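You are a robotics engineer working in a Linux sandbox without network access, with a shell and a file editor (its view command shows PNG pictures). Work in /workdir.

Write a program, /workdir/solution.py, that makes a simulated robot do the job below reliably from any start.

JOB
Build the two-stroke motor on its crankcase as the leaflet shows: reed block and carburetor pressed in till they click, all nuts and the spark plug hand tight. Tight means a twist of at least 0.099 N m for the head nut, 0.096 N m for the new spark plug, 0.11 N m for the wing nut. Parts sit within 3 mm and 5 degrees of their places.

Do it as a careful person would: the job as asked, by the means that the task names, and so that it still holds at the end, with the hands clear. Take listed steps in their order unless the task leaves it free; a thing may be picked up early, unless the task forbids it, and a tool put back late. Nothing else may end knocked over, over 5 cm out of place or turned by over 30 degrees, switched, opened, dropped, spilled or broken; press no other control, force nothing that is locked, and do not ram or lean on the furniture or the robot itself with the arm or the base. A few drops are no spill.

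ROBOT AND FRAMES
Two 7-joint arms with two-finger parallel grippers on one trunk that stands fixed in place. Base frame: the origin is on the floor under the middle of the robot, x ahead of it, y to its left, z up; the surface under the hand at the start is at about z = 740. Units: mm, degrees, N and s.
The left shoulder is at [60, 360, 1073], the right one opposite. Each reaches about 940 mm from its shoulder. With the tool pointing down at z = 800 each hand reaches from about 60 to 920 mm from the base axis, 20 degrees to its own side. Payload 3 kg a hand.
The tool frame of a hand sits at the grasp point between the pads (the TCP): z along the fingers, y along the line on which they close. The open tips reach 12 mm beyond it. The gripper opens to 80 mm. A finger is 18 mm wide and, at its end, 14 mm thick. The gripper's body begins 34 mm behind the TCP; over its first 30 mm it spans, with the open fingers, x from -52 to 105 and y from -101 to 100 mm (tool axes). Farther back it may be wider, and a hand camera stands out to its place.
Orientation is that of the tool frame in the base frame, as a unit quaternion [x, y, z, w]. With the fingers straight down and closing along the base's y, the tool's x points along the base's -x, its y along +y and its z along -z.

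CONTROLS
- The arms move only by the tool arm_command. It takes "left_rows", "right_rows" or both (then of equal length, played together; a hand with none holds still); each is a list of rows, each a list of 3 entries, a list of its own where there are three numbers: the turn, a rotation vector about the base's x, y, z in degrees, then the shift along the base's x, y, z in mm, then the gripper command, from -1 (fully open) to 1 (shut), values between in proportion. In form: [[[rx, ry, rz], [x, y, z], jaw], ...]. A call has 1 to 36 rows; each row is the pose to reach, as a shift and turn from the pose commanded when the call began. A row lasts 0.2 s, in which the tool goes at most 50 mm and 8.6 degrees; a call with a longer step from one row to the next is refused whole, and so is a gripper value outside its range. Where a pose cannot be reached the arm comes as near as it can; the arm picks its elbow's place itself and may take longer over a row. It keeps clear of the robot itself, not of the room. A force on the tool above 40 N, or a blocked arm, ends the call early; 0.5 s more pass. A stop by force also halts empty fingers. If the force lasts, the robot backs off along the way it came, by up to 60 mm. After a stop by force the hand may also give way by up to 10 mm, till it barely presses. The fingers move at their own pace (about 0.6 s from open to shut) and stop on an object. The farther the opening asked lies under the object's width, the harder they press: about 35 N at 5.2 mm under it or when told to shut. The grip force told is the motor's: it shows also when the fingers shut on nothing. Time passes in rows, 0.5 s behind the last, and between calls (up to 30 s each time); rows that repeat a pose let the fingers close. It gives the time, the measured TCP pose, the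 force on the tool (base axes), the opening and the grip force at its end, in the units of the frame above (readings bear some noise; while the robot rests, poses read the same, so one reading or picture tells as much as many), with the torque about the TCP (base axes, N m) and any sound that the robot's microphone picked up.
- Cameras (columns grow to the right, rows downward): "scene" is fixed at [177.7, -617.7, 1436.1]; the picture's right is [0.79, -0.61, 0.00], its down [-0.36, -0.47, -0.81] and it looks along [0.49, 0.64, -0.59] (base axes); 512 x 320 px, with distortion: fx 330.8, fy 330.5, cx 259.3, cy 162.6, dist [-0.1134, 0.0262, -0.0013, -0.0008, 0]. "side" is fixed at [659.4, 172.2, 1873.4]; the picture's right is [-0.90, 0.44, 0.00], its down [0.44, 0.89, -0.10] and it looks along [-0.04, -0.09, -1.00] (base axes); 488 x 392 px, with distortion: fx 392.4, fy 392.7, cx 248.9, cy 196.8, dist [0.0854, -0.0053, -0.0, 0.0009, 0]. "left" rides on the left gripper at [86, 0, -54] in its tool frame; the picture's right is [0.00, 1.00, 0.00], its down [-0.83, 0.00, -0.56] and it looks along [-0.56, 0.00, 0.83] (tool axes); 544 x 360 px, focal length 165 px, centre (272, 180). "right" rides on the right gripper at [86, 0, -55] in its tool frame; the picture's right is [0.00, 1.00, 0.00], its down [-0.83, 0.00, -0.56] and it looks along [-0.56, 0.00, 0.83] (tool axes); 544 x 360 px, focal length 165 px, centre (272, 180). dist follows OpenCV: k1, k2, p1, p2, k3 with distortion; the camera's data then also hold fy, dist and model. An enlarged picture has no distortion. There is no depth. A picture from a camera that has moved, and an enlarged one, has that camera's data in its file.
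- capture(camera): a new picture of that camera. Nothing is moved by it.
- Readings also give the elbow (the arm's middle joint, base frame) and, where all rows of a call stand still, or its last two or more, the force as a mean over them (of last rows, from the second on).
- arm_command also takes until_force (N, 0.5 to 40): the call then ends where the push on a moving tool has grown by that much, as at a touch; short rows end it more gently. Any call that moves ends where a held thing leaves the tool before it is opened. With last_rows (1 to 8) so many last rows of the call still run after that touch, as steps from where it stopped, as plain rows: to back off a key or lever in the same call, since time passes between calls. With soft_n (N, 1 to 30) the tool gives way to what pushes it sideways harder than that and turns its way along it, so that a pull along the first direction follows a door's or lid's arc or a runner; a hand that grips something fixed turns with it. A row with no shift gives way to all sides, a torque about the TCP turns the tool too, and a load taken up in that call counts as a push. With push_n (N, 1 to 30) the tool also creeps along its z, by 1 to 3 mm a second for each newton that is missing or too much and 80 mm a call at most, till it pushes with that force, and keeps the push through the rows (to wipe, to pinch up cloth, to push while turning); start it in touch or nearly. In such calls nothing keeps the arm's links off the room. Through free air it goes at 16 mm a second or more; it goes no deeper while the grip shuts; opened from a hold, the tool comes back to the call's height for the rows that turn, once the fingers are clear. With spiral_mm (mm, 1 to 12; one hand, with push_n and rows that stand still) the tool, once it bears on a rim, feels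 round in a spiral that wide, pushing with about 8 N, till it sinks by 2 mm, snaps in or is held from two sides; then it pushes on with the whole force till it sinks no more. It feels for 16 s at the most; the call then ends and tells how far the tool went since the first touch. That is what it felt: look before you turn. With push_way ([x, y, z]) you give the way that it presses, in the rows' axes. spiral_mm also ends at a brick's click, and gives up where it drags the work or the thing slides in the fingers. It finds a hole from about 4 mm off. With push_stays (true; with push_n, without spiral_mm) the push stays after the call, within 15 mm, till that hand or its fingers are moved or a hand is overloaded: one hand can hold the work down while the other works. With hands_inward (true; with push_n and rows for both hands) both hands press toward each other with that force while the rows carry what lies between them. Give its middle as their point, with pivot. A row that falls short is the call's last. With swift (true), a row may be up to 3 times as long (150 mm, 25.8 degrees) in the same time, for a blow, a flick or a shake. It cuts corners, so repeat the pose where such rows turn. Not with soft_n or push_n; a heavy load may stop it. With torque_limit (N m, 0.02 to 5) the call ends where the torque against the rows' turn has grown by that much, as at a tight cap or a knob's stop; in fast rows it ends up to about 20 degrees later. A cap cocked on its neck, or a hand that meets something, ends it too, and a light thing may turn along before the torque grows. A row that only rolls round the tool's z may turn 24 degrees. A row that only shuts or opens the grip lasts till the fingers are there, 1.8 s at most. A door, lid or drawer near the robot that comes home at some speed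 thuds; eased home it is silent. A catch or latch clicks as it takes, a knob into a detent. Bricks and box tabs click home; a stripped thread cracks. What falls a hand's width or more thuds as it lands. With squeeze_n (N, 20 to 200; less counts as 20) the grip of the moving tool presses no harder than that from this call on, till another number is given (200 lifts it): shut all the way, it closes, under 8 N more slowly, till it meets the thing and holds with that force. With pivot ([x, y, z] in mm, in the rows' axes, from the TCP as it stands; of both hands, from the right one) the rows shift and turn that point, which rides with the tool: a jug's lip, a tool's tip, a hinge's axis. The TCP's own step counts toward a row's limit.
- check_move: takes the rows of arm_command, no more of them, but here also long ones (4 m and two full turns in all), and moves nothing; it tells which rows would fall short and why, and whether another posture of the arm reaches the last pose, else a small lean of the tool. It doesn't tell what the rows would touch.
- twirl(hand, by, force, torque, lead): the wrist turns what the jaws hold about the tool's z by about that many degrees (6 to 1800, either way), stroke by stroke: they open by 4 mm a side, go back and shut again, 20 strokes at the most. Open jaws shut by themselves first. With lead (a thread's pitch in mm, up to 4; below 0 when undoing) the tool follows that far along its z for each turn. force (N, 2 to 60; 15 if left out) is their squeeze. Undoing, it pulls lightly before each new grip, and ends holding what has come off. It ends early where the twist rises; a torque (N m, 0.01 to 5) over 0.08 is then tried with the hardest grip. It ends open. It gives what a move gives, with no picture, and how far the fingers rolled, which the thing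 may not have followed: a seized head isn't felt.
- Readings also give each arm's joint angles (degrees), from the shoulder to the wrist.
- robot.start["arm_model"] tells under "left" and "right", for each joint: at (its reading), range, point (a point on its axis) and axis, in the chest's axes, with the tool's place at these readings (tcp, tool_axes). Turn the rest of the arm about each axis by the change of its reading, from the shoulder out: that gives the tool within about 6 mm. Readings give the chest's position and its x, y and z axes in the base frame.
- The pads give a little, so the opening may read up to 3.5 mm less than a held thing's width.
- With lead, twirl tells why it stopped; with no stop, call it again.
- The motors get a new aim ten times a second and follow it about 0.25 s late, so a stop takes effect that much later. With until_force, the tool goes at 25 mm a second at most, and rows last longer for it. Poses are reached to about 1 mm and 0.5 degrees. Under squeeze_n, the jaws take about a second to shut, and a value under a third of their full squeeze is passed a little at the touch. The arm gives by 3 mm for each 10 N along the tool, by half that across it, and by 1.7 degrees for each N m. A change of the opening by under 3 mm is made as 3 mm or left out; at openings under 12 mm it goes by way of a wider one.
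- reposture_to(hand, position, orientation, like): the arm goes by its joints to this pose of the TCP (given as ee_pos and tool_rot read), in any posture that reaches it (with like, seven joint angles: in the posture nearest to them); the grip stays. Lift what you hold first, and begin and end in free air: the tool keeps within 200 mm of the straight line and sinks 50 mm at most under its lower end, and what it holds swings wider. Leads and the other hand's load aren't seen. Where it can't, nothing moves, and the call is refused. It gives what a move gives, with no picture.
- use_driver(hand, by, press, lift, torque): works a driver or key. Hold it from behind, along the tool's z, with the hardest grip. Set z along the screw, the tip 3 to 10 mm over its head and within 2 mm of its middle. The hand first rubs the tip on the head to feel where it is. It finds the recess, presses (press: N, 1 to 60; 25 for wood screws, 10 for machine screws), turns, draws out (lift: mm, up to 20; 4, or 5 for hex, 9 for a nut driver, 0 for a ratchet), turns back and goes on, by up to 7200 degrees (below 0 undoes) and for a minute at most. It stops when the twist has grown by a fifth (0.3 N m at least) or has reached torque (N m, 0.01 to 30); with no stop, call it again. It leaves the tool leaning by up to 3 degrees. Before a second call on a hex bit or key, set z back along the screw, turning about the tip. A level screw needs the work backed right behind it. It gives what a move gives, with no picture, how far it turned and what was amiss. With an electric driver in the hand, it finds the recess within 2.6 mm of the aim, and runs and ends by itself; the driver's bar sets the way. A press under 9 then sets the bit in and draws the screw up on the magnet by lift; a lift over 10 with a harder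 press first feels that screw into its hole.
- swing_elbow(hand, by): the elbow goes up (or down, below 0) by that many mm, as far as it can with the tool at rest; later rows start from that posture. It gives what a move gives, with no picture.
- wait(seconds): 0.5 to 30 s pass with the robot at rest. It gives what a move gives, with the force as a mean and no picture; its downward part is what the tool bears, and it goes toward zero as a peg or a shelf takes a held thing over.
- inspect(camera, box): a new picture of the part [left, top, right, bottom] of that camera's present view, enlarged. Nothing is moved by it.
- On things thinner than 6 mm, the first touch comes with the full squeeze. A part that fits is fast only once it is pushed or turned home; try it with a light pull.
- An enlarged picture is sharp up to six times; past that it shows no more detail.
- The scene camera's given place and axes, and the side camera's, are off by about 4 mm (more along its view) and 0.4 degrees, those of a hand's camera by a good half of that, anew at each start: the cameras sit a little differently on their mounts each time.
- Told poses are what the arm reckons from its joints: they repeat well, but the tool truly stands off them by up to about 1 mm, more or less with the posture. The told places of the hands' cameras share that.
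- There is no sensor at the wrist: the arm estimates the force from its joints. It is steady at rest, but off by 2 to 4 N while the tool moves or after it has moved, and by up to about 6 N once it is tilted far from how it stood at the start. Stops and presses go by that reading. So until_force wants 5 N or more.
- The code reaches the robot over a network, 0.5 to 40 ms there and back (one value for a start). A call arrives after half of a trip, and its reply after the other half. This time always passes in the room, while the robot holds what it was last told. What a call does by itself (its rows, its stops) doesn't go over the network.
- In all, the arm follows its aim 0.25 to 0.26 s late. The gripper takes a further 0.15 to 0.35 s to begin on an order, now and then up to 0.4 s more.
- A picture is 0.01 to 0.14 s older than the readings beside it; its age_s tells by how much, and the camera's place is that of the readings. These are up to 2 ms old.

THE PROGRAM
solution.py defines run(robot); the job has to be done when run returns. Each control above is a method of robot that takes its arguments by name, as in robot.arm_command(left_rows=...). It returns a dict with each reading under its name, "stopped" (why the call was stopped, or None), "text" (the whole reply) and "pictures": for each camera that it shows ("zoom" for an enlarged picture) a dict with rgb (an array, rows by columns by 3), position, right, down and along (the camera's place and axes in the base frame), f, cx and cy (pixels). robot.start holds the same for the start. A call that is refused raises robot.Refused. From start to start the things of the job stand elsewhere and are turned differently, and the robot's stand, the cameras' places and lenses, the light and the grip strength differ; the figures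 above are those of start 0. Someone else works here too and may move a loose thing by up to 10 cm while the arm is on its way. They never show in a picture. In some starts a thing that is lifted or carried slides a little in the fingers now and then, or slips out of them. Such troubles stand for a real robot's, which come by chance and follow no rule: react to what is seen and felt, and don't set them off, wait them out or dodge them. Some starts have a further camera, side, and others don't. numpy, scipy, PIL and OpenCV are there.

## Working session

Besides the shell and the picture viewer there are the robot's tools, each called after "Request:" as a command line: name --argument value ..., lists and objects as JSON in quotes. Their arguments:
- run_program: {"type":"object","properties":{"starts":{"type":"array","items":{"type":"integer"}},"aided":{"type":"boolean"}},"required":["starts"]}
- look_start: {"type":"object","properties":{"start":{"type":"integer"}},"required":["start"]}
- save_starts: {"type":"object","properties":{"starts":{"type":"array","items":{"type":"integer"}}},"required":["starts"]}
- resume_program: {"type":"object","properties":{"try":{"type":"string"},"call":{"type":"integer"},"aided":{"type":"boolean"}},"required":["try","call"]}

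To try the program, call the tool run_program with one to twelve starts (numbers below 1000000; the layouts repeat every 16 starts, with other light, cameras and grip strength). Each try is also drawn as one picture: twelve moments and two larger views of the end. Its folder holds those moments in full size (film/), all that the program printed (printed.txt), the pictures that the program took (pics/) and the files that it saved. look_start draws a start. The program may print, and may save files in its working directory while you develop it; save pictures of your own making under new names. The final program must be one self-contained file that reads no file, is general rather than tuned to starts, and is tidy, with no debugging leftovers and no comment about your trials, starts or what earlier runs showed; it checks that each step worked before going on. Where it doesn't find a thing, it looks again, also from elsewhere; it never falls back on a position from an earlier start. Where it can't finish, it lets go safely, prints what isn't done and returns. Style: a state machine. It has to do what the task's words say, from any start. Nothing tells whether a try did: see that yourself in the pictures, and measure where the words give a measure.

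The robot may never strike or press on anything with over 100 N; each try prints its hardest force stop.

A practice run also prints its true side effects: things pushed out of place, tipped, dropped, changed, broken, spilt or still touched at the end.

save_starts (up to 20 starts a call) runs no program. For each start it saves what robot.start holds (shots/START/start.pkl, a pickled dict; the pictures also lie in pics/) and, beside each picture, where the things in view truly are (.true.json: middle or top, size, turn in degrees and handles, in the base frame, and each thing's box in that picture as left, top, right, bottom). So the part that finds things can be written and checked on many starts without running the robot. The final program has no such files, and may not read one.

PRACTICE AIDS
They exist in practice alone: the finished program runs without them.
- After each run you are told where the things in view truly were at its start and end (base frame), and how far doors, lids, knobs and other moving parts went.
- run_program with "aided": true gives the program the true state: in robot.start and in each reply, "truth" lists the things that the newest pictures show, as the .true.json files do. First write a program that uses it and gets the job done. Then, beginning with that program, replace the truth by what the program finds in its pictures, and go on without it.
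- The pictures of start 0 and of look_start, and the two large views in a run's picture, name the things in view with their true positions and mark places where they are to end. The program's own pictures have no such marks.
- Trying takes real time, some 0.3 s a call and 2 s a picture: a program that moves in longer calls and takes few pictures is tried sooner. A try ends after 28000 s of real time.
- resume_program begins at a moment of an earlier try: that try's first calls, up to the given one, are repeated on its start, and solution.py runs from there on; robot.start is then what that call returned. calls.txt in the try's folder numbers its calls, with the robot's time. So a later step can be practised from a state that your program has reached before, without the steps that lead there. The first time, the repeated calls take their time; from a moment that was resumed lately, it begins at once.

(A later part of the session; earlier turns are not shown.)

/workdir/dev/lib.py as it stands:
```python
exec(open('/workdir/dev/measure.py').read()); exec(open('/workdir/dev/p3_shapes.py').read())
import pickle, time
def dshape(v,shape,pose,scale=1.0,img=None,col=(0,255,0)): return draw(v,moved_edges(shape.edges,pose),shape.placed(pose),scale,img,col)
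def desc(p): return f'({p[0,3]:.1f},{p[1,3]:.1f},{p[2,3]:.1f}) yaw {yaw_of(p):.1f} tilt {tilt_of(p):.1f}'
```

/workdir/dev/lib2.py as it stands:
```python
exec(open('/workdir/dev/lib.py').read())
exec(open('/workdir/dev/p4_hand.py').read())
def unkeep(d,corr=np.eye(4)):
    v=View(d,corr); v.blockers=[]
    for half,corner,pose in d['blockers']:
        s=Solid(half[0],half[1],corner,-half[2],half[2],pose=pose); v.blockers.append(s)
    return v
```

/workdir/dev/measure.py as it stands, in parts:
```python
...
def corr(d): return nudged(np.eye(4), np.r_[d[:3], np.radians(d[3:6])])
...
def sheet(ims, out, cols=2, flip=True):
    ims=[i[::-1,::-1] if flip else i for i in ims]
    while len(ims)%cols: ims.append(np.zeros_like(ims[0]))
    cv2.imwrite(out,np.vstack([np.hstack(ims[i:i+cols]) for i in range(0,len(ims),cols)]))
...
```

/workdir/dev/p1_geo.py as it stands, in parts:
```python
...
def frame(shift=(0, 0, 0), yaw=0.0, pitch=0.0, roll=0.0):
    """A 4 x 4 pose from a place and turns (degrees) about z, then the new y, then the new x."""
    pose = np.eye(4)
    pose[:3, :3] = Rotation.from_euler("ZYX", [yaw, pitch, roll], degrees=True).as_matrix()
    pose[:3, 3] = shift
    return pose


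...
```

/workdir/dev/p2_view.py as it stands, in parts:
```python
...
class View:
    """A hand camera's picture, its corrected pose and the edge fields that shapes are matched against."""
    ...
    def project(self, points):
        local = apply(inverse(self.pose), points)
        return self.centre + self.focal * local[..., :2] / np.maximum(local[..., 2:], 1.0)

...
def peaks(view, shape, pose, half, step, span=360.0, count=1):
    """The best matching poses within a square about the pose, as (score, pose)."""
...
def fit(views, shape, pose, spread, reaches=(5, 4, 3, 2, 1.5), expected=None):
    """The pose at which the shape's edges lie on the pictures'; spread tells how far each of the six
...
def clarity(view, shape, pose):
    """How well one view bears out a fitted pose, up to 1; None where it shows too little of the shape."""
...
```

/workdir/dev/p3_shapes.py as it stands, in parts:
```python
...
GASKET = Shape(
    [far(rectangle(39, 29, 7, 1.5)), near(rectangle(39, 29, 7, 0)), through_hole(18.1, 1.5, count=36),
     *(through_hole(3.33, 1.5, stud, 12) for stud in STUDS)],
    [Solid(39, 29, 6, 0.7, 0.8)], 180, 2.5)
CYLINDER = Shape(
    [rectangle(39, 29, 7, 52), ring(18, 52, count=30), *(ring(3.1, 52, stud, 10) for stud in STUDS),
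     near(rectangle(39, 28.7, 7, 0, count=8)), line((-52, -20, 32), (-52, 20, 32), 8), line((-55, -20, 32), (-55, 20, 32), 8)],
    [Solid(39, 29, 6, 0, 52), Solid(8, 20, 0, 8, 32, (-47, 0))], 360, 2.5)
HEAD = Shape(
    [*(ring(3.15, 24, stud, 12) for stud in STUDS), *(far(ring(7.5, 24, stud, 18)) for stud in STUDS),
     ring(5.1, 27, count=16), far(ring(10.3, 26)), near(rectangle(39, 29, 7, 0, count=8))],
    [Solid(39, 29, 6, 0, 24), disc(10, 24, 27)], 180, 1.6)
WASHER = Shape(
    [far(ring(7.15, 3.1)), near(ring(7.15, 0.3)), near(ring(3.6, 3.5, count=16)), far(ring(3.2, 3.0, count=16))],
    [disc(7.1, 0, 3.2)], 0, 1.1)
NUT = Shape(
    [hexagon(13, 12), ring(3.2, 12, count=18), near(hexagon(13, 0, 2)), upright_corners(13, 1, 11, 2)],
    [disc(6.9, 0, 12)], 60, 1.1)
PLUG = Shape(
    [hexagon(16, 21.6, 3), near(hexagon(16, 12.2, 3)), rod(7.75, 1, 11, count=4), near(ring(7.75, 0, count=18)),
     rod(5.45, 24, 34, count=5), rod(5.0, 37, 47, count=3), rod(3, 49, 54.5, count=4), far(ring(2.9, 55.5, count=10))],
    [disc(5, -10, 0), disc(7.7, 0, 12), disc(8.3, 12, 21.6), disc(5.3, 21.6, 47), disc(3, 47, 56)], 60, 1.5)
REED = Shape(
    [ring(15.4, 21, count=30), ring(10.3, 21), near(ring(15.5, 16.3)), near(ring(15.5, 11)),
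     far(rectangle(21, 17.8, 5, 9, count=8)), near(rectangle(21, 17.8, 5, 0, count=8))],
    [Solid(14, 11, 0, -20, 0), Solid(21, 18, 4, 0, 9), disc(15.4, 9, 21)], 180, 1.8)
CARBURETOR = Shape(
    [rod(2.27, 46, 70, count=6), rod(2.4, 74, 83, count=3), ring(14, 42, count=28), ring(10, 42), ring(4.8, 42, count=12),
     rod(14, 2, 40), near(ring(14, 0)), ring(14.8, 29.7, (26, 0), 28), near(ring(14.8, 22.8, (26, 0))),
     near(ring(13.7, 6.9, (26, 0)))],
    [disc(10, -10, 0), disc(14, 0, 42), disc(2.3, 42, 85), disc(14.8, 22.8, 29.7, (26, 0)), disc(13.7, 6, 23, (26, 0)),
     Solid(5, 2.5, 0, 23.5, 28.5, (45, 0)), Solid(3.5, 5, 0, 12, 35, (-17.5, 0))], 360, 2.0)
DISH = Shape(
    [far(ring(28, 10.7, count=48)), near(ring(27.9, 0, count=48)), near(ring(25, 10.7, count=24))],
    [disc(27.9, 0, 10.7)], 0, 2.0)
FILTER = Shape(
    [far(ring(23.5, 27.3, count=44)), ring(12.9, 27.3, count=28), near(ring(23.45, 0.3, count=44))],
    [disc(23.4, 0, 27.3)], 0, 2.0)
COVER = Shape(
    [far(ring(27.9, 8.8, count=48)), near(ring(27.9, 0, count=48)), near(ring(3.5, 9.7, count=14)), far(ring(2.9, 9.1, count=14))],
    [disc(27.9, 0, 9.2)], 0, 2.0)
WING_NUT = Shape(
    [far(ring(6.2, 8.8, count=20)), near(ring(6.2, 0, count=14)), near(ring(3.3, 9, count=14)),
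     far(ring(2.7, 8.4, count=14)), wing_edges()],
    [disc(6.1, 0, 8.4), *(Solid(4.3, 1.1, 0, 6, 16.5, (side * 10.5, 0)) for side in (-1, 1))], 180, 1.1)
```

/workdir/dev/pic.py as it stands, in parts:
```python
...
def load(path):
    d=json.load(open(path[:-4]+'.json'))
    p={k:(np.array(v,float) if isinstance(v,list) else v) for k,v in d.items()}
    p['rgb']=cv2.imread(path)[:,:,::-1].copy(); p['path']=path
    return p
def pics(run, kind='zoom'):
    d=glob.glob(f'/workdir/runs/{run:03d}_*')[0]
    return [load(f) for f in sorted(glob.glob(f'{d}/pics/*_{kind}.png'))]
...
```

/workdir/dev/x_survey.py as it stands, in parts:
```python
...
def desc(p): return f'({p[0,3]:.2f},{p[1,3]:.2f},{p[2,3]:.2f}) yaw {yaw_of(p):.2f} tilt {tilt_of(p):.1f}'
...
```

Request:
run_program --starts '[1,2,3,4,5,6,7,8]'

```text
start 1: the program ran to its end; ended at 59 s after 52 calls; force stops 0; side effects: none; picture: runs/008_start1/film.png
truly, at the start (base frame, mm): base gasket middle [705.0, 419.0, 761.0], turned -103.0 degrees; finned cylinder middle [850.0, 202.0, 766.0], turned -77.0 degrees; head gasket middle [677.0, 302.0, 761.0], turned -103.0 degrees; cylinder head middle [827.0, 397.0, 754.0], turned -112.0 degrees; head washer middle [638.0, 451.0, 760.0], turned -103.0 degrees; head washer middle [627.0, 402.0, 760.0], turned -103.0 degrees; head washer middle [615.0, 353.0, 760.0], turned -103.0 degrees; head washer middle [603.0, 305.0, 760.0], turned -103.0 degrees; filter dish middle [741.0, -142.0, 745.0], turned -113.0 degrees; pleated filter middle [722.0, -227.0, 754.0], turned -108.0 degrees; filter cover middle [839.0, -366.0, 745.0], turned -90.0 degrees; head nut middle [640.0, -98.0, 746.0], turned -73.0 degrees; head nut middle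 [563.0, -69.0, 746.0], turned -38.0 degrees; head nut middle [592.0, -224.0, 746.0], turned -38.0 degrees; head nut middle [660.0, -201.0, 746.0], turned -43.0 degrees; new spark plug middle [844.0, -137.0, 789.0], turned -73.0 degrees
truly, at the end (base frame, mm): base gasket middle [705.0, 419.0, 761.0], turned -103.0 degrees; finned cylinder middle [850.0, 202.0, 766.0], turned -77.0 degrees; head gasket middle [677.0, 302.0, 761.0], turned -103.0 degrees; cylinder head middle [827.0, 397.0, 754.0], turned -112.0 degrees; head washer middle [638.0, 451.0, 760.0], turned -103.0 degrees; head washer middle [627.0, 402.0, 760.0], turned -103.0 degrees; head washer middle [615.0, 353.0, 760.0], turned -103.0 degrees; filter dish middle [741.0, -142.0, 745.0], turned -113.0 degrees; pleated filter middle [722.0, -227.0, 754.0], turned -108.0 degrees; filter cover middle [839.0, -366.0, 745.0], turned -90.0 degrees; head nut middle [640.0, -98.0, 746.0], turned -73.0 degrees; head nut middle [563.0, -69.0, 746.0], turned -38.0 degrees; head nut middle [592.0, -224.0, 746.0], turned -38.0 degrees; head nut middle [660.0, -201.0, 746.0], turned -43.0 degrees; new spark plug middle [844.0, -137.0, 789.0], turned -73.0 degrees; reed block middle [864.0, -200.0, 766.0], turned -73.0 degrees
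engine (736.90,76.29,819.20) yaw -90.48 tilt 0.0
left 10.513686780272678 9.6
right 18.99709173839466 18.6
left 0.62 (734.98,78.17,820.31) yaw -90.14 tilt 0.1 [-0.47  0.5   3.3 ] [-0.05  0.09  0.06] [0.76, 0.71, 0.72, 0.76, 0.8, 0.79] 0.4
  strays [ 0.02  0.11 -0.05  0.01 -0.   -0.01 -0.   -0.06  0.01 -0.08 -0.02  0.   -0.01 -0.16  0.07  0.06  0.13 -0.01]
survey (728.74,328.16,1055.62) yaw 180.00 tilt 173.0 79.7709492965156 None
[1632 1080]
right 0.61 (735.60,79.50,819.38) yaw -90.30 tilt 0.0 [ 1.52 -0.59 -4.13] [-0.09 -0.09  0.11] [0.72, 0.74, 0.7, 0.77, 0.8, 0.78] 0.4
  strays [-0.19  0.08 -0.08  0.18 -0.14  0.07  0.03 -0.05 -0.02 -0.05 -0.05  0.02  0.17 -0.04  0.03 -0.13  0.2  -0.02]
survey (728.60,-173.01,1056.14) yaw 180.00 tilt 173.0 57.32662086587845 None
[1632 1080]

start 2: the program ran to its end; ended at 60 s after 52 calls; force stops 0; side effects: none; picture: runs/008_start2/film.png
truly, at the start (base frame, mm): base gasket middle [671.0, 407.0, 761.0], turned -91.0 degrees; finned cylinder middle [849.0, 174.0, 766.0], turned -81.0 degrees; head gasket middle [670.0, 287.0, 761.0], turned -91.0 degrees; cylinder head middle [837.0, 307.0, 754.0], turned -114.0 degrees; head washer middle [599.0, 423.0, 760.0], turned -91.0 degrees; head washer middle [598.0, 373.0, 760.0], turned -91.0 degrees; head washer middle [598.0, 323.0, 760.0], turned -91.0 degrees; head washer middle [598.0, 273.0, 760.0], turned -91.0 degrees; filter dish middle [726.0, -142.0, 745.0], turned -101.0 degrees; pleated filter middle [768.0, -219.0, 754.0], turned -87.0 degrees; filter cover middle [736.0, -332.0, 745.0], turned -97.0 degrees; head nut middle [568.0, -81.0, 746.0], turned -113.0 degrees; head nut middle [587.0, -146.0, 746.0], turned -86.0 degrees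; head nut middle [652.0, -202.0, 746.0], turned -27.0 degrees; head nut middle [631.0, -304.0, 746.0], turned -61.0 degrees; new spark plug middle [936.0, -177.0, 789.0], turned -124.0 degrees
truly, at the end (base frame, mm): base gasket middle [671.0, 407.0, 761.0], turned -91.0 degrees; finned cylinder middle [849.0, 174.0, 766.0], turned -81.0 degrees; head gasket middle [670.0, 287.0, 761.0], turned -91.0 degrees; cylinder head middle [837.0, 307.0, 754.0], turned -114.0 degrees; head washer middle [599.0, 423.0, 760.0], turned -91.0 degrees; head washer middle [598.0, 373.0, 760.0], turned -91.0 degrees; head washer middle [598.0, 323.0, 760.0], turned -91.0 degrees; head washer middle [598.0, 273.0, 760.0], turned -91.0 degrees; filter dish middle [726.0, -142.0, 745.0], turned -101.0 degrees; pleated filter middle [768.0, -219.0, 754.0], turned -87.0 degrees; filter cover middle [736.0, -332.0, 745.0], turned -97.0 degrees; head nut middle [568.0, -81.0, 746.0], turned -113.0 degrees; head nut middle [587.0, -146.0, 746.0], turned -86.0 degrees; head nut middle [652.0, -202.0, 746.0], turned -27.0 degrees; head nut middle [631.0, -304.0, 746.0], turned -61.0 degrees; new spark plug middle [936.0, -177.0, 789.0], turned -124.0 degrees
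engine (736.34,80.67,820.73) yaw -90.02 tilt 0.0
left 6.010560908207424 5.7
right 13.126605880332448 13.4
left 0.65 (736.69,80.44,819.64) yaw -90.03 tilt 0.1 [-0.35  0.5   3.59] [0.02 0.04 0.11] [0.77, 0.73, 0.74, 0.78, 0.81, 0.81] 0.4
  strays [-0.16 -0.09 -0.04 -0.01 -0.06 -0.    0.1   0.1   0.05  0.15 -0.04 -0.01 -0.1  -0.02  0.03  0.02  0.11 -0.02]
survey (727.24,330.47,1055.71) yaw 180.00 tilt 173.0 81.35807368228393 None
[1632 1080]
right 0.65 (735.63,80.44,819.50) yaw -90.10 tilt 0.0 [-1.62 -1.3   1.19] [0.05 0.09 0.12] [0.75, 0.78, 0.7, 0.77, 0.8, 0.78] 0.4
  strays [ 0.14  0.03  0.04 -0.05  0.12 -0.06  0.06 -0.04  0.03 -0.07 -0.15 -0.01 -0.03 -0.    0.01 -0.04  0.04 -0.01]
survey (728.14,-169.23,1056.50) yaw 180.00 tilt 173.0 56.793760310490256 None
[1632 1080]

start 3: the program ran to its end; ended at 58 s after 52 calls; force stops 0; side effects: none; picture: runs/008_start3/film.png
truly, at the start (base frame, mm): base gasket middle [692.0, 394.0, 761.0], turned -88.0 degrees; finned cylinder middle [800.0, 249.0, 766.0], turned -72.0 degrees; head gasket middle [696.0, 274.0, 761.0], turned -88.0 degrees; cylinder head middle [802.0, 382.0, 754.0], turned -129.0 degrees; head washer middle [620.0, 407.0, 760.0], turned -88.0 degrees; head washer middle [622.0, 357.0, 760.0], turned -88.0 degrees; head washer middle [623.0, 307.0, 760.0], turned -88.0 degrees; head washer middle [625.0, 257.0, 760.0], turned -88.0 degrees; filter dish middle [739.0, -141.0, 745.0], turned -73.0 degrees; pleated filter middle [740.0, -252.0, 754.0], turned -102.0 degrees; filter cover middle [719.0, -332.0, 745.0], turned -85.0 degrees; head nut middle [563.0, -111.0, 746.0], turned -100.0 degrees; head nut middle [578.0, -179.0, 746.0], turned -60.0 degrees; head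 nut middle [667.0, -229.0, 746.0], turned -50.0 degrees; head nut middle [602.0, -251.0, 746.0], turned -34.0 degrees; new spark plug middle [885.0, -161.0, 789.0], turned -98.0 degrees
truly, at the end (base frame, mm): base gasket middle [692.0, 394.0, 761.0], turned -88.0 degrees; finned cylinder middle [800.0, 249.0, 766.0], turned -72.0 degrees; head gasket middle [696.0, 274.0, 761.0], turned -88.0 degrees; cylinder head middle [802.0, 382.0, 754.0], turned -129.0 degrees; head washer middle [620.0, 407.0, 760.0], turned -88.0 degrees; head washer middle [622.0, 357.0, 760.0], turned -88.0 degrees; head washer middle [623.0, 307.0, 760.0], turned -88.0 degrees; head washer middle [625.0, 257.0, 760.0], turned -88.0 degrees; filter dish middle [739.0, -141.0, 745.0], turned -73.0 degrees; pleated filter middle [740.0, -252.0, 754.0], turned -102.0 degrees; filter cover middle [719.0, -332.0, 745.0], turned -85.0 degrees; head nut middle [563.0, -111.0, 746.0], turned -100.0 degrees; head nut middle [578.0, -179.0, 746.0], turned -60.0 degrees; head nut middle [667.0, -229.0, 746.0], turned -50.0 degrees; head nut middle [602.0, -251.0, 746.0], turned -34.0 degrees; new spark plug middle [885.0, -161.0, 789.0], turned -98.0 degrees
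engine (733.54,81.67,819.57) yaw -90.11 tilt 0.0
left 13.642974361305818 10.8
right 21.232708457273475 18.9
left 0.64 (736.08,80.57,820.17) yaw -90.08 tilt 0.1 [ 1.03 -0.77 -0.68] [ 0.03 -0.02  0.05] [0.75, 0.7, 0.76, 0.75, 0.8, 0.79] 0.4
  strays [-0.11 -0.06 -0.04  0.06 -0.03 -0.01  0.07  0.16  0.02 -0.04 -0.01 -0.02 -0.06 -0.22  0.07  0.08  0.16 -0.03]
survey (728.26,330.54,1055.81) yaw 180.00 tilt 173.0 80.46965011376778 None
[1632 1080]
right 0.65 (735.27,81.50,819.74) yaw -89.72 tilt 0.1 [-1.21  0.05 -0.15] [-0.23  0.13 -0.11] [0.75, 0.76, 0.68, 0.74, 0.78, 0.78] 0.4
  strays [-0.06  0.08  0.    0.06  0.02  0.02  0.04 -0.17 -0.03 -0.05  0.   -0.   -0.11  0.13  0.03  0.11 -0.07 -0.02]
survey (728.39,-168.60,1056.10) yaw 180.00 tilt 173.0 56.36163065730727 None
[1632 1080]

start 4: the program ran to its end; ended at 60 s after 52 calls; force stops 0; side effects: none; picture: runs/008_start4/film.png
truly, at the start (base frame, mm): base gasket middle [713.0, 404.0, 761.0], turned -91.0 degrees; finned cylinder middle [809.0, 272.0, 766.0], turned -95.0 degrees; head gasket middle [711.0, 284.0, 761.0], turned -91.0 degrees; cylinder head middle [829.0, 413.0, 754.0], turned -75.0 degrees; head washer middle [641.0, 420.0, 760.0], turned -91.0 degrees; head washer middle [640.0, 370.0, 760.0], turned -91.0 degrees; head washer middle [640.0, 320.0, 760.0], turned -91.0 degrees; head washer middle [639.0, 270.0, 760.0], turned -91.0 degrees; filter dish middle [728.0, -165.0, 745.0], turned -89.0 degrees; pleated filter middle [715.0, -236.0, 754.0], turned -81.0 degrees; filter cover middle [748.0, -352.0, 745.0], turned -77.0 degrees; head nut middle [609.0, -23.0, 746.0], turned -65.0 degrees; head nut middle [602.0, -147.0, 746.0], turned -108.0 degrees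; head nut middle [552.0, -158.0, 746.0], turned -61.0 degrees; head nut middle [582.0, -297.0, 746.0], turned -66.0 degrees; new spark plug middle [911.0, -184.0, 789.0], turned -111.0 degrees
truly, at the end (base frame, mm): base gasket middle [713.0, 404.0, 761.0], turned -91.0 degrees; finned cylinder middle [809.0, 272.0, 766.0], turned -95.0 degrees; head gasket middle [711.0, 284.0, 761.0], turned -91.0 degrees; cylinder head middle [829.0, 413.0, 754.0], turned -75.0 degrees; head washer middle [641.0, 420.0, 760.0], turned -91.0 degrees; head washer middle [640.0, 370.0, 760.0], turned -91.0 degrees; head washer middle [640.0, 320.0, 760.0], turned -91.0 degrees; head washer middle [639.0, 270.0, 760.0], turned -91.0 degrees; filter dish middle [728.0, -165.0, 745.0], turned -89.0 degrees; pleated filter middle [715.0, -236.0, 754.0], turned -81.0 degrees; filter cover middle [748.0, -352.0, 745.0], turned -77.0 degrees; head nut middle [609.0, -23.0, 746.0], turned -65.0 degrees; head nut middle [602.0, -147.0, 746.0], turned -108.0 degrees; head nut middle [552.0, -158.0, 746.0], turned -61.0 degrees; head nut middle [582.0, -297.0, 746.0], turned -66.0 degrees; new spark plug middle [911.0, -184.0, 789.0], turned -111.0 degrees
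engine (731.88,81.57,819.41) yaw -90.37 tilt 0.0
left 16.610639897118375 13.3
right 22.853799011846945 22.0
left 0.67 (733.21,78.70,819.07) yaw -89.98 tilt 0.0 [-1.2  -0.46 -0.74] [ 0.11 -0.16 -0.08] [0.77, 0.74, 0.78, 0.76, 0.81, 0.81] 0.4
  strays [-0.01  0.05  0.03  0.   -0.02 -0.02 -0.03  0.05  0.01 -0.03 -0.15  0.01  0.04  0.08 -0.04  0.03 -0.01  0.01]
survey (729.65,332.37,1055.61) yaw 180.00 tilt 173.0 79.15917304199274 None
[1632 1080]
right 0.66 (734.09,81.11,819.32) yaw -89.99 tilt 0.0 [-0.84  0.63  0.2 ] [-0.13 -0.11 -0.11] [0.75, 0.75, 0.66, 0.75, 0.79, 0.78] 0.4
  strays [-0.14  0.05 -0.04  0.15  0.07  0.04  0.08 -0.21  0.01 -0.04 -0.01 -0.01 -0.03 -0.03  0.   -0.04  0.12 -0.01]
survey (728.95,-167.93,1056.53) yaw 180.00 tilt 173.0 55.4006347593363 None
[1632 1080]

start 5: the program ran to its end; ended at 61 s after 52 calls; force stops 0; side effects: none; picture: runs/008_start5/film.png
truly, at the start (base frame, mm): base gasket middle [688.0, 171.0, 761.0], turned -92.0 degrees; finned cylinder middle [815.0, 56.0, 766.0], turned -112.0 degrees; head gasket middle [685.0, 51.0, 761.0], turned -92.0 degrees; cylinder head middle [851.0, 176.0, 754.0], turned -89.0 degrees; head washer middle [617.0, 188.0, 760.0], turned -92.0 degrees; head washer middle [615.0, 138.0, 760.0], turned -92.0 degrees; head washer middle [614.0, 88.0, 760.0], turned -92.0 degrees; head washer middle [612.0, 38.0, 760.0], turned -92.0 degrees; filter dish middle [851.0, -267.0, 745.0], turned -105.0 degrees; pleated filter middle [748.0, -466.0, 754.0], turned -60.0 degrees; filter cover middle [754.0, -549.0, 745.0], turned -103.0 degrees; head nut middle [757.0, -374.0, 746.0], turned -72.0 degrees; head nut middle [683.0, -313.0, 746.0], turned -63.0 degrees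; head nut middle [643.0, -368.0, 746.0], turned -38.0 degrees; head nut middle [612.0, -501.0, 746.0], turned -35.0 degrees; new spark plug middle [856.0, -392.0, 789.0], turned -65.0 degrees
truly, at the end (base frame, mm): base gasket middle [688.0, 171.0, 761.0], turned -92.0 degrees; finned cylinder middle [815.0, 56.0, 766.0], turned -112.0 degrees; head gasket middle [685.0, 51.0, 761.0], turned -92.0 degrees; cylinder head middle [851.0, 176.0, 754.0], turned -89.0 degrees; head washer middle [617.0, 188.0, 760.0], turned -92.0 degrees; head washer middle [615.0, 138.0, 760.0], turned -92.0 degrees; head washer middle [614.0, 88.0, 760.0], turned -92.0 degrees; head washer middle [612.0, 38.0, 760.0], turned -92.0 degrees; filter dish middle [851.0, -267.0, 745.0], turned -105.0 degrees; pleated filter middle [748.0, -466.0, 754.0], turned -60.0 degrees; filter cover middle [754.0, -549.0, 745.0], turned -103.0 degrees; head nut middle [757.0, -374.0, 746.0], turned -72.0 degrees; head nut middle [683.0, -313.0, 746.0], turned -63.0 degrees; head nut middle [643.0, -368.0, 746.0], turned -38.0 degrees; head nut middle [612.0, -501.0, 746.0], turned -35.0 degrees; new spark plug middle [856.0, -392.0, 789.0], turned -65.0 degrees
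engine (732.56,-121.98,820.21) yaw -90.20 tilt 0.0
left 25.51481512384126 26.2
right -0.45744332235869933 -0.3
left 0.62 (735.66,-120.94,819.25) yaw -89.97 tilt 0.0 [1.23 1.07 2.42] [ 0.08  0.11 -0.22] [0.54, 0.76, 0.75, 0.78, 0.8, 0.79] 0.4
  strays [-0.07  0.12 -0.05  0.09  0.06  0.02 -0.11 -0.17 -0.04  0.18 -0.03  0.03 -0.14 -0.05  0.    0.06  0.07  0.04]
survey (727.44,128.79,1055.68) yaw 180.00 tilt 173.0 46.241717469716264 None
[1632 1080]
right 0.63 (735.95,-119.27,819.84) yaw -90.08 tilt 0.1 [0.9  2.68 2.03] [-0.18 -0.11  0.07] [0.77, 0.76, 0.7, 0.76, 0.78, 0.78] 0.6
  strays [-0.12 -0.01 -0.01 -0.04 -0.08  0.01  0.05  0.17  0.07  0.11 -0.04  0.01  0.08  0.01 -0.03 -0.08 -0.04 -0.05]
survey (728.32,-371.88,1056.28) yaw 180.00 tilt 173.0 80.9623102786527 None
[1632 1080]

start 6: the program ran to its end; ended at 59 s after 52 calls; force stops 0; side effects: none; picture: runs/008_start6/film.png
truly, at the start (base frame, mm): base gasket middle [676.0, 389.0, 761.0], turned -75.0 degrees; finned cylinder middle [821.0, 212.0, 766.0], turned -99.0 degrees; head gasket middle [706.0, 273.0, 761.0], turned -75.0 degrees; cylinder head middle [860.0, 356.0, 754.0], turned -85.0 degrees; head washer middle [615.0, 337.0, 760.0], turned -75.0 degrees; head washer middle [628.0, 289.0, 760.0], turned -75.0 degrees; head washer middle [641.0, 240.0, 760.0], turned -75.0 degrees; filter dish middle [770.0, -127.0, 745.0], turned -78.0 degrees; pleated filter middle [790.0, -216.0, 754.0], turned -80.0 degrees; filter cover middle [737.0, -356.0, 745.0], turned -96.0 degrees; head nut middle [630.0, -110.0, 746.0], turned -108.0 degrees; head nut middle [556.0, -66.0, 746.0], turned -38.0 degrees; head nut middle [709.0, -250.0, 746.0], turned -82.0 degrees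; head nut middle [627.0, -188.0, 746.0], turned -62.0 degrees; new spark plug middle [899.0, -150.0, 789.0], turned -102.0 degrees; reed block middle [885.0, -214.0, 766.0], turned -102.0 degrees
truly, at the end (base frame, mm): base gasket middle [676.0, 389.0, 761.0], turned -75.0 degrees; finned cylinder middle [821.0, 212.0, 766.0], turned -99.0 degrees; head gasket middle [706.0, 273.0, 761.0], turned -75.0 degrees; cylinder head middle [860.0, 356.0, 754.0], turned -85.0 degrees; head washer middle [641.0, 240.0, 760.0], turned -75.0 degrees; filter dish middle [770.0, -127.0, 745.0], turned -78.0 degrees; pleated filter middle [790.0, -216.0, 754.0], turned -80.0 degrees; filter cover middle [737.0, -356.0, 745.0], turned -96.0 degrees; head nut middle [630.0, -110.0, 746.0], turned -108.0 degrees; head nut middle [556.0, -66.0, 746.0], turned -38.0 degrees; head nut middle [709.0, -250.0, 746.0], turned -82.0 degrees; head nut middle [627.0, -188.0, 746.0], turned -62.0 degrees; new spark plug middle [899.0, -150.0, 789.0], turned -102.0 degrees; reed block middle [885.0, -214.0, 766.0], turned -102.0 degrees; small carburetor middle [867.0, -299.0, 804.0], turned -102.0 degrees; wing nut middle [614.0, -315.0, 749.0], turned -61.0 degrees
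engine (732.87,77.35,819.77) yaw -90.55 tilt 0.0
left 14.629762070800268 12.5
right 15.176799874344908 15.9
left 0.69 (733.68,80.25,819.16) yaw -90.10 tilt 0.0 [ 2.85 -1.22  1.96] [ 0.22 -0.1  -0.11] [0.78, 0.7, 0.74, 0.77, 0.79, 0.8] 0.4
  strays [-0.03  0.1  -0.05  0.11 -0.07  0.01  0.05 -0.13  0.09  0.05  0.26 -0.06 -0.11 -0.24  0.03 -0.06  0.08 -0.02]
survey (729.24,326.85,1055.56) yaw 180.00 tilt 173.0 79.392504386621 None
[1632 1080]
right 0.6 (734.95,79.81,819.54) yaw -90.12 tilt 0.0 [ 0.25  1.65 -0.13] [-0.04  0.01  0.15] [0.72, 0.77, 0.67, 0.77, 0.78, 0.78] 0.4
  strays [ 0.08  0.    0.01  0.07  0.1  -0.01  0.01 -0.08 -0.01 -0.07 -0.09 -0.01  0.   -0.11 -0.   -0.09  0.18  0.02]
survey (728.59,-172.65,1056.05) yaw 180.00 tilt 173.0 57.35130943626871 None
[1632 1080]

start 7: the program ran to its end; ended at 63 s after 52 calls; force stops 0; side effects: none; picture: runs/008_start7/film.png
truly, at the start (base frame, mm): base gasket middle [655.0, 407.0, 761.0], turned -77.0 degrees; finned cylinder middle [816.0, 241.0, 766.0], turned -103.0 degrees; head gasket middle [682.0, 290.0, 761.0], turned -77.0 degrees; cylinder head middle [844.0, 400.0, 754.0], turned -117.0 degrees; head washer middle [582.0, 405.0, 760.0], turned -77.0 degrees; head washer middle [593.0, 357.0, 760.0], turned -77.0 degrees; head washer middle [604.0, 308.0, 760.0], turned -77.0 degrees; head washer middle [616.0, 259.0, 760.0], turned -77.0 degrees; filter dish middle [849.0, -83.0, 745.0], turned -81.0 degrees; pleated filter middle [740.0, -201.0, 754.0], turned -73.0 degrees; filter cover middle [743.0, -376.0, 745.0], turned -80.0 degrees; head nut middle [621.0, -161.0, 746.0], turned -63.0 degrees; head nut middle [610.0, -213.0, 746.0], turned -86.0 degrees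; head nut middle [701.0, -109.0, 746.0], turned -49.0 degrees; head nut middle [652.0, -283.0, 746.0], turned -65.0 degrees; new spark plug middle [879.0, -197.0, 789.0], turned -100.0 degrees
truly, at the end (base frame, mm): base gasket middle [655.0, 407.0, 761.0], turned -77.0 degrees; finned cylinder middle [816.0, 241.0, 766.0], turned -103.0 degrees; head gasket middle [682.0, 290.0, 761.0], turned -77.0 degrees; cylinder head middle [844.0, 400.0, 754.0], turned -117.0 degrees; head washer middle [582.0, 405.0, 760.0], turned -77.0 degrees; head washer middle [593.0, 357.0, 760.0], turned -77.0 degrees; head washer middle [604.0, 308.0, 760.0], turned -77.0 degrees; head washer middle [616.0, 259.0, 760.0], turned -77.0 degrees; filter dish middle [849.0, -83.0, 745.0], turned -81.0 degrees; pleated filter middle [740.0, -201.0, 754.0], turned -73.0 degrees; filter cover middle [743.0, -376.0, 745.0], turned -80.0 degrees; head nut middle [621.0, -161.0, 746.0], turned -63.0 degrees; head nut middle [610.0, -213.0, 746.0], turned -86.0 degrees; head nut middle [701.0, -109.0, 746.0], turned -49.0 degrees; head nut middle [652.0, -283.0, 746.0], turned -65.0 degrees; new spark plug middle [879.0, -197.0, 789.0], turned -100.0 degrees
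engine (739.69,76.50,820.10) yaw -90.68 tilt 0.0
left 13.424591911130818 10.5
right 20.774909463204665 20.7
left 0.6 (734.31,79.25,819.39) yaw -90.13 tilt 0.1 [ 0.73  0.06 -2.49] [0.21 0.2  0.12] [0.74, 0.69, 0.71, 0.74, 0.81, 0.62] 0.3
  strays [ 0.08 -0.08  0.03  0.02  0.05  0.02 -0.06  0.06 -0.01 -0.08  0.02  0.01  0.11  0.24 -0.06 -0.07 -0.3   0.01]
survey (729.03,327.60,1055.49) yaw 180.00 tilt 173.0 79.59701055822075 None
[1632 1080]
right 0.61 (735.13,79.45,818.65) yaw -90.37 tilt 0.1 [ 1.41 -2.41 -2.1 ] [ 0.03 -0.04  0.01] [0.72, 0.75, 0.61, 0.75, 0.79, 0.73] 0.4
  strays [-0.03 -0.01  0.01  0.05 -0.15  0.05 -0.15  0.21 -0.09  0.2  -0.07  0.   -0.13  0.05 -0.01  0.05 -0.03  0.04]
survey (728.79,-173.13,1056.02) yaw 180.00 tilt 173.0 56.973549261034805 None
[1632 1080]

start 8: the program ran to its end; ended at 60 s after 52 calls; force stops 0; side effects: none; picture: runs/008_start8/film.png
truly, at the start (base frame, mm): base gasket middle [695.0, 378.0, 761.0], turned -96.0 degrees; finned cylinder middle [825.0, 205.0, 766.0], turned -62.0 degrees; head gasket middle [684.0, 259.0, 761.0], turned -96.0 degrees; cylinder head middle [830.0, 391.0, 754.0], turned -116.0 degrees; head washer middle [625.0, 400.0, 760.0], turned -96.0 degrees; head washer middle [620.0, 350.0, 760.0], turned -96.0 degrees; head washer middle [615.0, 301.0, 760.0], turned -96.0 degrees; head washer middle [611.0, 251.0, 760.0], turned -96.0 degrees; filter dish middle [747.0, -147.0, 745.0], turned -92.0 degrees; pleated filter middle [717.0, -242.0, 754.0], turned -104.0 degrees; filter cover middle [744.0, -323.0, 745.0], turned -83.0 degrees; head nut middle [604.0, -142.0, 746.0], turned -97.0 degrees; head nut middle [610.0, -200.0, 746.0], turned -70.0 degrees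; head nut middle [648.0, -104.0, 746.0], turned -42.0 degrees; head nut middle [575.0, -262.0, 746.0], turned -39.0 degrees; new spark plug middle [827.0, -198.0, 789.0], turned -78.0 degrees
truly, at the end (base frame, mm): base gasket middle [695.0, 378.0, 761.0], turned -96.0 degrees; finned cylinder middle [825.0, 205.0, 766.0], turned -62.0 degrees; head gasket middle [684.0, 259.0, 761.0], turned -96.0 degrees; cylinder head middle [830.0, 391.0, 754.0], turned -116.0 degrees; head washer middle [625.0, 400.0, 760.0], turned -96.0 degrees; head washer middle [620.0, 350.0, 760.0], turned -96.0 degrees; head washer middle [615.0, 301.0, 760.0], turned -96.0 degrees; head washer middle [611.0, 251.0, 760.0], turned -96.0 degrees; filter dish middle [747.0, -147.0, 745.0], turned -92.0 degrees; pleated filter middle [717.0, -242.0, 754.0], turned -104.0 degrees; filter cover middle [744.0, -323.0, 745.0], turned -83.0 degrees; head nut middle [604.0, -142.0, 746.0], turned -97.0 degrees; head nut middle [610.0, -200.0, 746.0], turned -70.0 degrees; head nut middle [648.0, -104.0, 746.0], turned -42.0 degrees; head nut middle [575.0, -262.0, 746.0], turned -39.0 degrees; new spark plug middle [827.0, -198.0, 789.0], turned -78.0 degrees
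engine (732.46,80.16,820.91) yaw -89.77 tilt 0.0
left 18.59272992536836 17.8
right 21.206588748189915 21.5
left 0.58 (736.00,79.86,819.80) yaw -90.03 tilt 0.0 [-0.76 -1.39 -4.22] [-0.11  0.08  0.08] [0.78, 0.72, 0.73, 0.79, 0.81, 0.79] 0.4
  strays [-0.02 -0.02  0.02 -0.02 -0.02 -0.    0.01  0.01  0.05  0.02  0.01 -0.01  0.05  0.04 -0.02 -0.04 -0.02 -0.03]
survey (727.07,330.16,1055.93) yaw 180.00 tilt 173.0 81.47658366474468 None
[1632 1080]
right 0.64 (735.02,80.37,818.24) yaw -89.91 tilt 0.1 [-0.88  0.67  3.46] [ 0.1   0.12 -0.11] [0.73, 0.77, 0.71, 0.77, 0.81, 0.79] 0.4
  strays [ 0.08  0.03  0.01 -0.1   0.04 -0.05  0.    0.01  0.03  0.03  0.01 -0.   -0.03 -0.04 -0.01  0.02 -0.04  0.02]
survey (728.14,-169.91,1056.50) yaw 180.00 tilt 173.0 56.96893650987761 None
[1632 1080]
```

```bash
cd /workdir; cat >> dev/lib2.py <<'E'
import json
def truths(s):
    out=[]
    for f in glob.glob(f'/workdir/shots/{s%16}/pics/*.true.json'):
        for t in json.load(open(f))['things']:
            if not any(o['name']==t['name'] and o['centre']==t['centre'] for o in out): out.append(t)
    return out
KINDS={'base gasket':(GASKET,20),'head gasket':(GASKET,20),'finned cylinder':(CYLINDER,0),'cylinder head':(HEAD,0),'head washer':(WASHER,18),'head nut':(NUT,0),'new spark plug':(PLUG,26),'reed block':(REED,26),'small carburetor':(CARBURETOR,26),'filter dish':(DISH,0),'pleated filter':(FILTER,0),'filter cover':(COVER,0),'wing nut':(WING_NUT,0)}
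E
cat > dev/t2.py <<'E'
exec(open('/workdir/dev/lib2.py').read())
import sys
for s in map(int,sys.argv[1:]):
    d=pickle.load(open(f'/workdir/runs/008_start{s}/survey.pkl','rb')); T=truths(s)
    res={}
    for h in('left','right'):
        v=unkeep(d[h]['survey'],d[h]['correction']); E=d[h]['engine']; y0=E[1,3]+(250 if h=='left' else -250); z=E[2,3]-80
        for name,(sh,rest) in KINDS.items():
            if name=='head gasket': continue
            t=time.time(); c=[]
            for x in (560,680,800,920):
                for y in (-180,-60,60,180):
                    c+=peaks(v,sh,frame((x,y0+y,z+rest),-90),61,max(sh.step,sh.radius/16),count=2)
            c.sort(key=lambda q:-q[0])
            for sc,p in c[:7]:
                p=fit([v],sh,p,np.array([3,3,.5,.01,.01,8 if sh.period else .01]),(3,2,1.5))
                cl=clarity(v,sh,p) or 0
                tr=min(T,key=lambda t:np.hypot(*(p[:2,3]-t['centre'][:2]))); dist=np.hypot(*(p[:2,3]-tr['centre'][:2]))
                good=dist<(15 if name in('small carburetor','finned cylinder') else 4) and KINDS[tr['name']][0] is sh
                res.setdefault(name,[]).append((cl,sc,good,tr['name'][-6:] if dist<40 else str(p[:2,3].round()),p))
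            res.setdefault('t'+name,0); res['t'+name]+=time.time()-t
    print('start',s)
    for name in KINDS:
        if name in res:
            r=sorted(res[name],key=lambda q:-q[0]); g=[q for q in r if q[2]]; b=[q for q in r if not q[2]]
            print(f" {name[-10:]:10s} {res['t'+name]:.1f}s",' '.join(f'{q[0]:.2f}/{q[1]:.2f}' for q in g[:4]),'| bad',' '.join(f'{q[0]:.2f}/{q[1]:.2f} {q[3]}' for q in b[:2]))
E
python dev/t2.py 1 2 & python dev/t2.py 5 7 > /tmp/o2; wait; cat /tmp/o2
```

```text
start 1
 ase gasket 3.2s 0.81/0.72 0.78/0.72 | bad 0.36/0.21 r head 0.28/0.47 linder
 d cylinder 3.9s 0.83/0.63 | bad 0.32/0.49 gasket 0.23/0.32 [742.  -9.]
 inder head 2.3s 0.63/0.45 | bad 0.35/0.29 gasket 0.32/0.33 gasket
 ead washer 0.9s 0.76/0.75 0.75/0.76 0.75/0.75 0.71/0.68 | bad 0.73/0.73 ad nut 0.68/0.69 ad nut
 head nut   2.3s 0.75/0.68 0.69/0.69 0.68/0.67 0.63/0.62 | bad 0.60/0.61 washer 0.59/0.58 washer
 spark plug 0.8s 0.67/0.63 | bad 0.54/0.46 ad nut 0.36/0.35 k plug
 reed block 2.5s  | bad 0.68/0.66 [ 864. -201.] 0.41/0.46 [ 859. -202.]
 carburetor 6.2s  | bad 0.64/0.51 [ 886. -270.] 0.26/0.27 [960. -88.]
 ilter dish 0.2s 0.84/0.80 0.84/0.78 | bad 0.67/0.76  cover 0.52/0.59 filter
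 ted filter 0.2s 0.83/0.83 | bad 0.47/0.48 r dish 0.43/0.45 [ 868. -200.]
 lter cover 0.1s 0.82/0.81 | bad 0.69/0.74 r dish 0.69/0.74 r dish
 wing nut   15.8s  | bad 0.43/0.42 [704.  97.] 0.41/0.41 r head
start 2
 ase gasket 3.8s 0.82/0.71 0.79/0.70 | bad 0.34/0.24 r head 0.30/0.47 linder
 d cylinder 4.3s 0.80/0.60 | bad 0.39/0.49 gasket 0.25/0.34 [741.  -9.]
 inder head 2.7s 0.65/0.43 | bad 0.33/0.25 gasket 0.33/0.31 gasket
 ead washer 0.8s 0.75/0.75 0.75/0.76 0.74/0.73 0.73/0.73 | bad 0.70/0.69 ad nut 0.64/0.67 ad nut
 head nut   2.1s 0.76/0.69 0.71/0.65 0.69/0.63 0.65/0.66 | bad 0.60/0.62 washer 0.59/0.59 washer
 spark plug 0.9s 0.62/0.57 | bad 0.43/0.45 r head 0.40/0.43 r head
 reed block 3.0s  | bad 0.67/0.66 [ 899. -231.] 0.38/0.36 [ 873. -299.]
 carburetor 7.5s  | bad 0.68/0.50 [ 859. -291.] 0.68/0.55 [ 859. -291.]
 ilter dish 0.2s 0.84/0.80 | bad 0.73/0.81  cover 0.56/0.62 filter
 ted filter 0.2s 0.83/0.82 | bad 0.49/0.49 r dish 0.41/0.43  cover
 lter cover 0.2s 0.84/0.80 0.66/0.38 | bad 0.70/0.71 r dish 0.46/0.54 filter
 wing nut   12.9s  | bad 0.43/0.41 [705. 104.] 0.39/0.47 r head
start 5
 ase gasket 3.4s 0.81/0.72 0.80/0.71 | bad 0.34/0.22 r head 0.29/0.44 linder
 d cylinder 3.8s 0.82/0.62 | bad 0.36/0.49 gasket 0.29/0.51 gasket
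 inder head 2.4s 0.65/0.44 | bad 0.38/0.29 gasket 0.33/0.27 gasket
 ead washer 1.0s 0.77/0.76 0.75/0.74 0.73/0.74 0.73/0.72 | bad 0.70/0.68 ad nut 0.66/0.69 ad nut
 head nut   3.0s 0.68/0.60 0.67/0.61 0.64/0.56 0.63/0.56 | bad 0.61/0.61 washer 0.60/0.63 washer
 spark plug 0.7s 0.57/0.50 0.57/0.37 | bad 0.51/0.44 ad nut 0.48/0.48 ad nut
 reed block 2.5s  | bad 0.70/0.69 [ 884. -451.] 0.38/0.46 filter
 carburetor 6.5s  | bad 0.62/0.44 [ 916. -516.] 0.29/0.36 gasket
 ilter dish 0.2s 0.77/0.78 | bad 0.72/0.78  cover 0.56/0.62 filter
 ted filter 0.2s 0.83/0.83 | bad 0.46/0.56 r dish 0.38/0.40 [ 890. -455.]
 lter cover 0.3s 0.83/0.83 | bad 0.64/0.67 r dish 0.47/0.50 filter
 wing nut   14.3s  | bad 0.42/0.42 [704. -97.] 0.39/0.38 [ 711. -132.]
start 7
 ase gasket 3.9s 0.81/0.76 0.77/0.67 | bad 0.35/0.26 r head 0.32/0.47 linder
 d cylinder 4.9s 0.81/0.62 | bad 0.36/0.51 gasket 0.27/0.25 [931. -46.]
 inder head 2.5s 0.63/0.43 | bad 0.32/0.24 gasket 0.32/0.34 gasket
 ead washer 1.0s 0.78/0.79 0.75/0.73 0.74/0.74 0.73/0.72 | bad 0.71/0.63 ad nut 0.67/0.72 ad nut
 head nut   2.5s 0.70/0.63 0.70/0.67 0.69/0.61 0.68/0.69 | bad 0.61/0.58 washer 0.59/0.61 washer
 spark plug 0.8s 0.69/0.62 | bad 0.49/0.42 ad nut 0.39/0.40 linder
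 reed block 2.9s  | bad 0.68/0.65 [ 865. -263.] 0.43/0.42 [ 859. -261.]
 carburetor 12.0s  | bad 0.64/0.53 [ 852. -334.] 0.28/0.28 [714. 108.]
 ilter dish 0.3s 0.80/0.77 | bad 0.67/0.76  cover 0.67/0.75  cover
 ted filter 0.3s 0.83/0.83 0.83/0.81 | bad 0.50/0.55 r dish 0.41/0.44 [ 870. -264.]
 lter cover 0.3s 0.83/0.81 0.83/0.81 | bad 0.62/0.65 r dish 0.50/0.53 filter
 wing nut   11.8s  | bad 0.39/0.42 [703. 102.] 0.39/0.41 [706.  42.]
```

```bash
cd /workdir; cat > dev/t3.py <<'E'
exec(open('/workdir/dev/lib2.py').read())
Z=pics(5); K=corr([-3.18,0.5,-4.6,.13,.13,-.38])
vs=[View(Z[i],K) for i in (58,59,60,64)]
sc,p=peaks(vs[1],WING_NUT,frame((545,-357,739.5),0),30,1.1)[0]; print(sc,desc(p))
p=fit(vs,WING_NUT,p,np.array([3,3,1,.01,.01,8]),(10,7,5,3,2)); print(desc(p))
ims=[dshape(v,WING_NUT,p,1) for v in vs]
for s in (1,2,5,7):
    d=pickle.load(open(f'/workdir/runs/008_start{s}/survey.pkl','rb'));v=unkeep(d['right']['survey'],d['right']['correction']);E=d['right']['engine']
    sc,p=peaks(v,WING_NUT,frame((610,E[1,3]-440,739.5),0),70,1.1)[0]; print(sc,desc(p))
    u=v.project(p[:3,3]).astype(int); im=dshape(v,WING_NUT,p,5); ims.append(im[u[1]*5-180:u[1]*5+180,u[0]*5-272:u[0]*5+272])
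sheet(ims,'pics/m.png',3)
E
python dev/t3.py
```

```text
0.0 (515.3,-386.7,739.5) yaw -87.4 tilt 0.0
(515.3,-386.7,739.5) yaw -87.4 tilt 0.0
0.19724369049072266 (618.8,-295.6,739.5) yaw -36.0 tilt 0.0
0.23914232850074768 (630.9,-305.7,739.5) yaw 20.6 tilt 0.0
0.25752025842666626 (612.2,-503.2,739.5) yaw 41.1 tilt 0.0
0.3248128294944763 (657.3,-377.1,739.5) yaw 72.0 tilt 0.0
```

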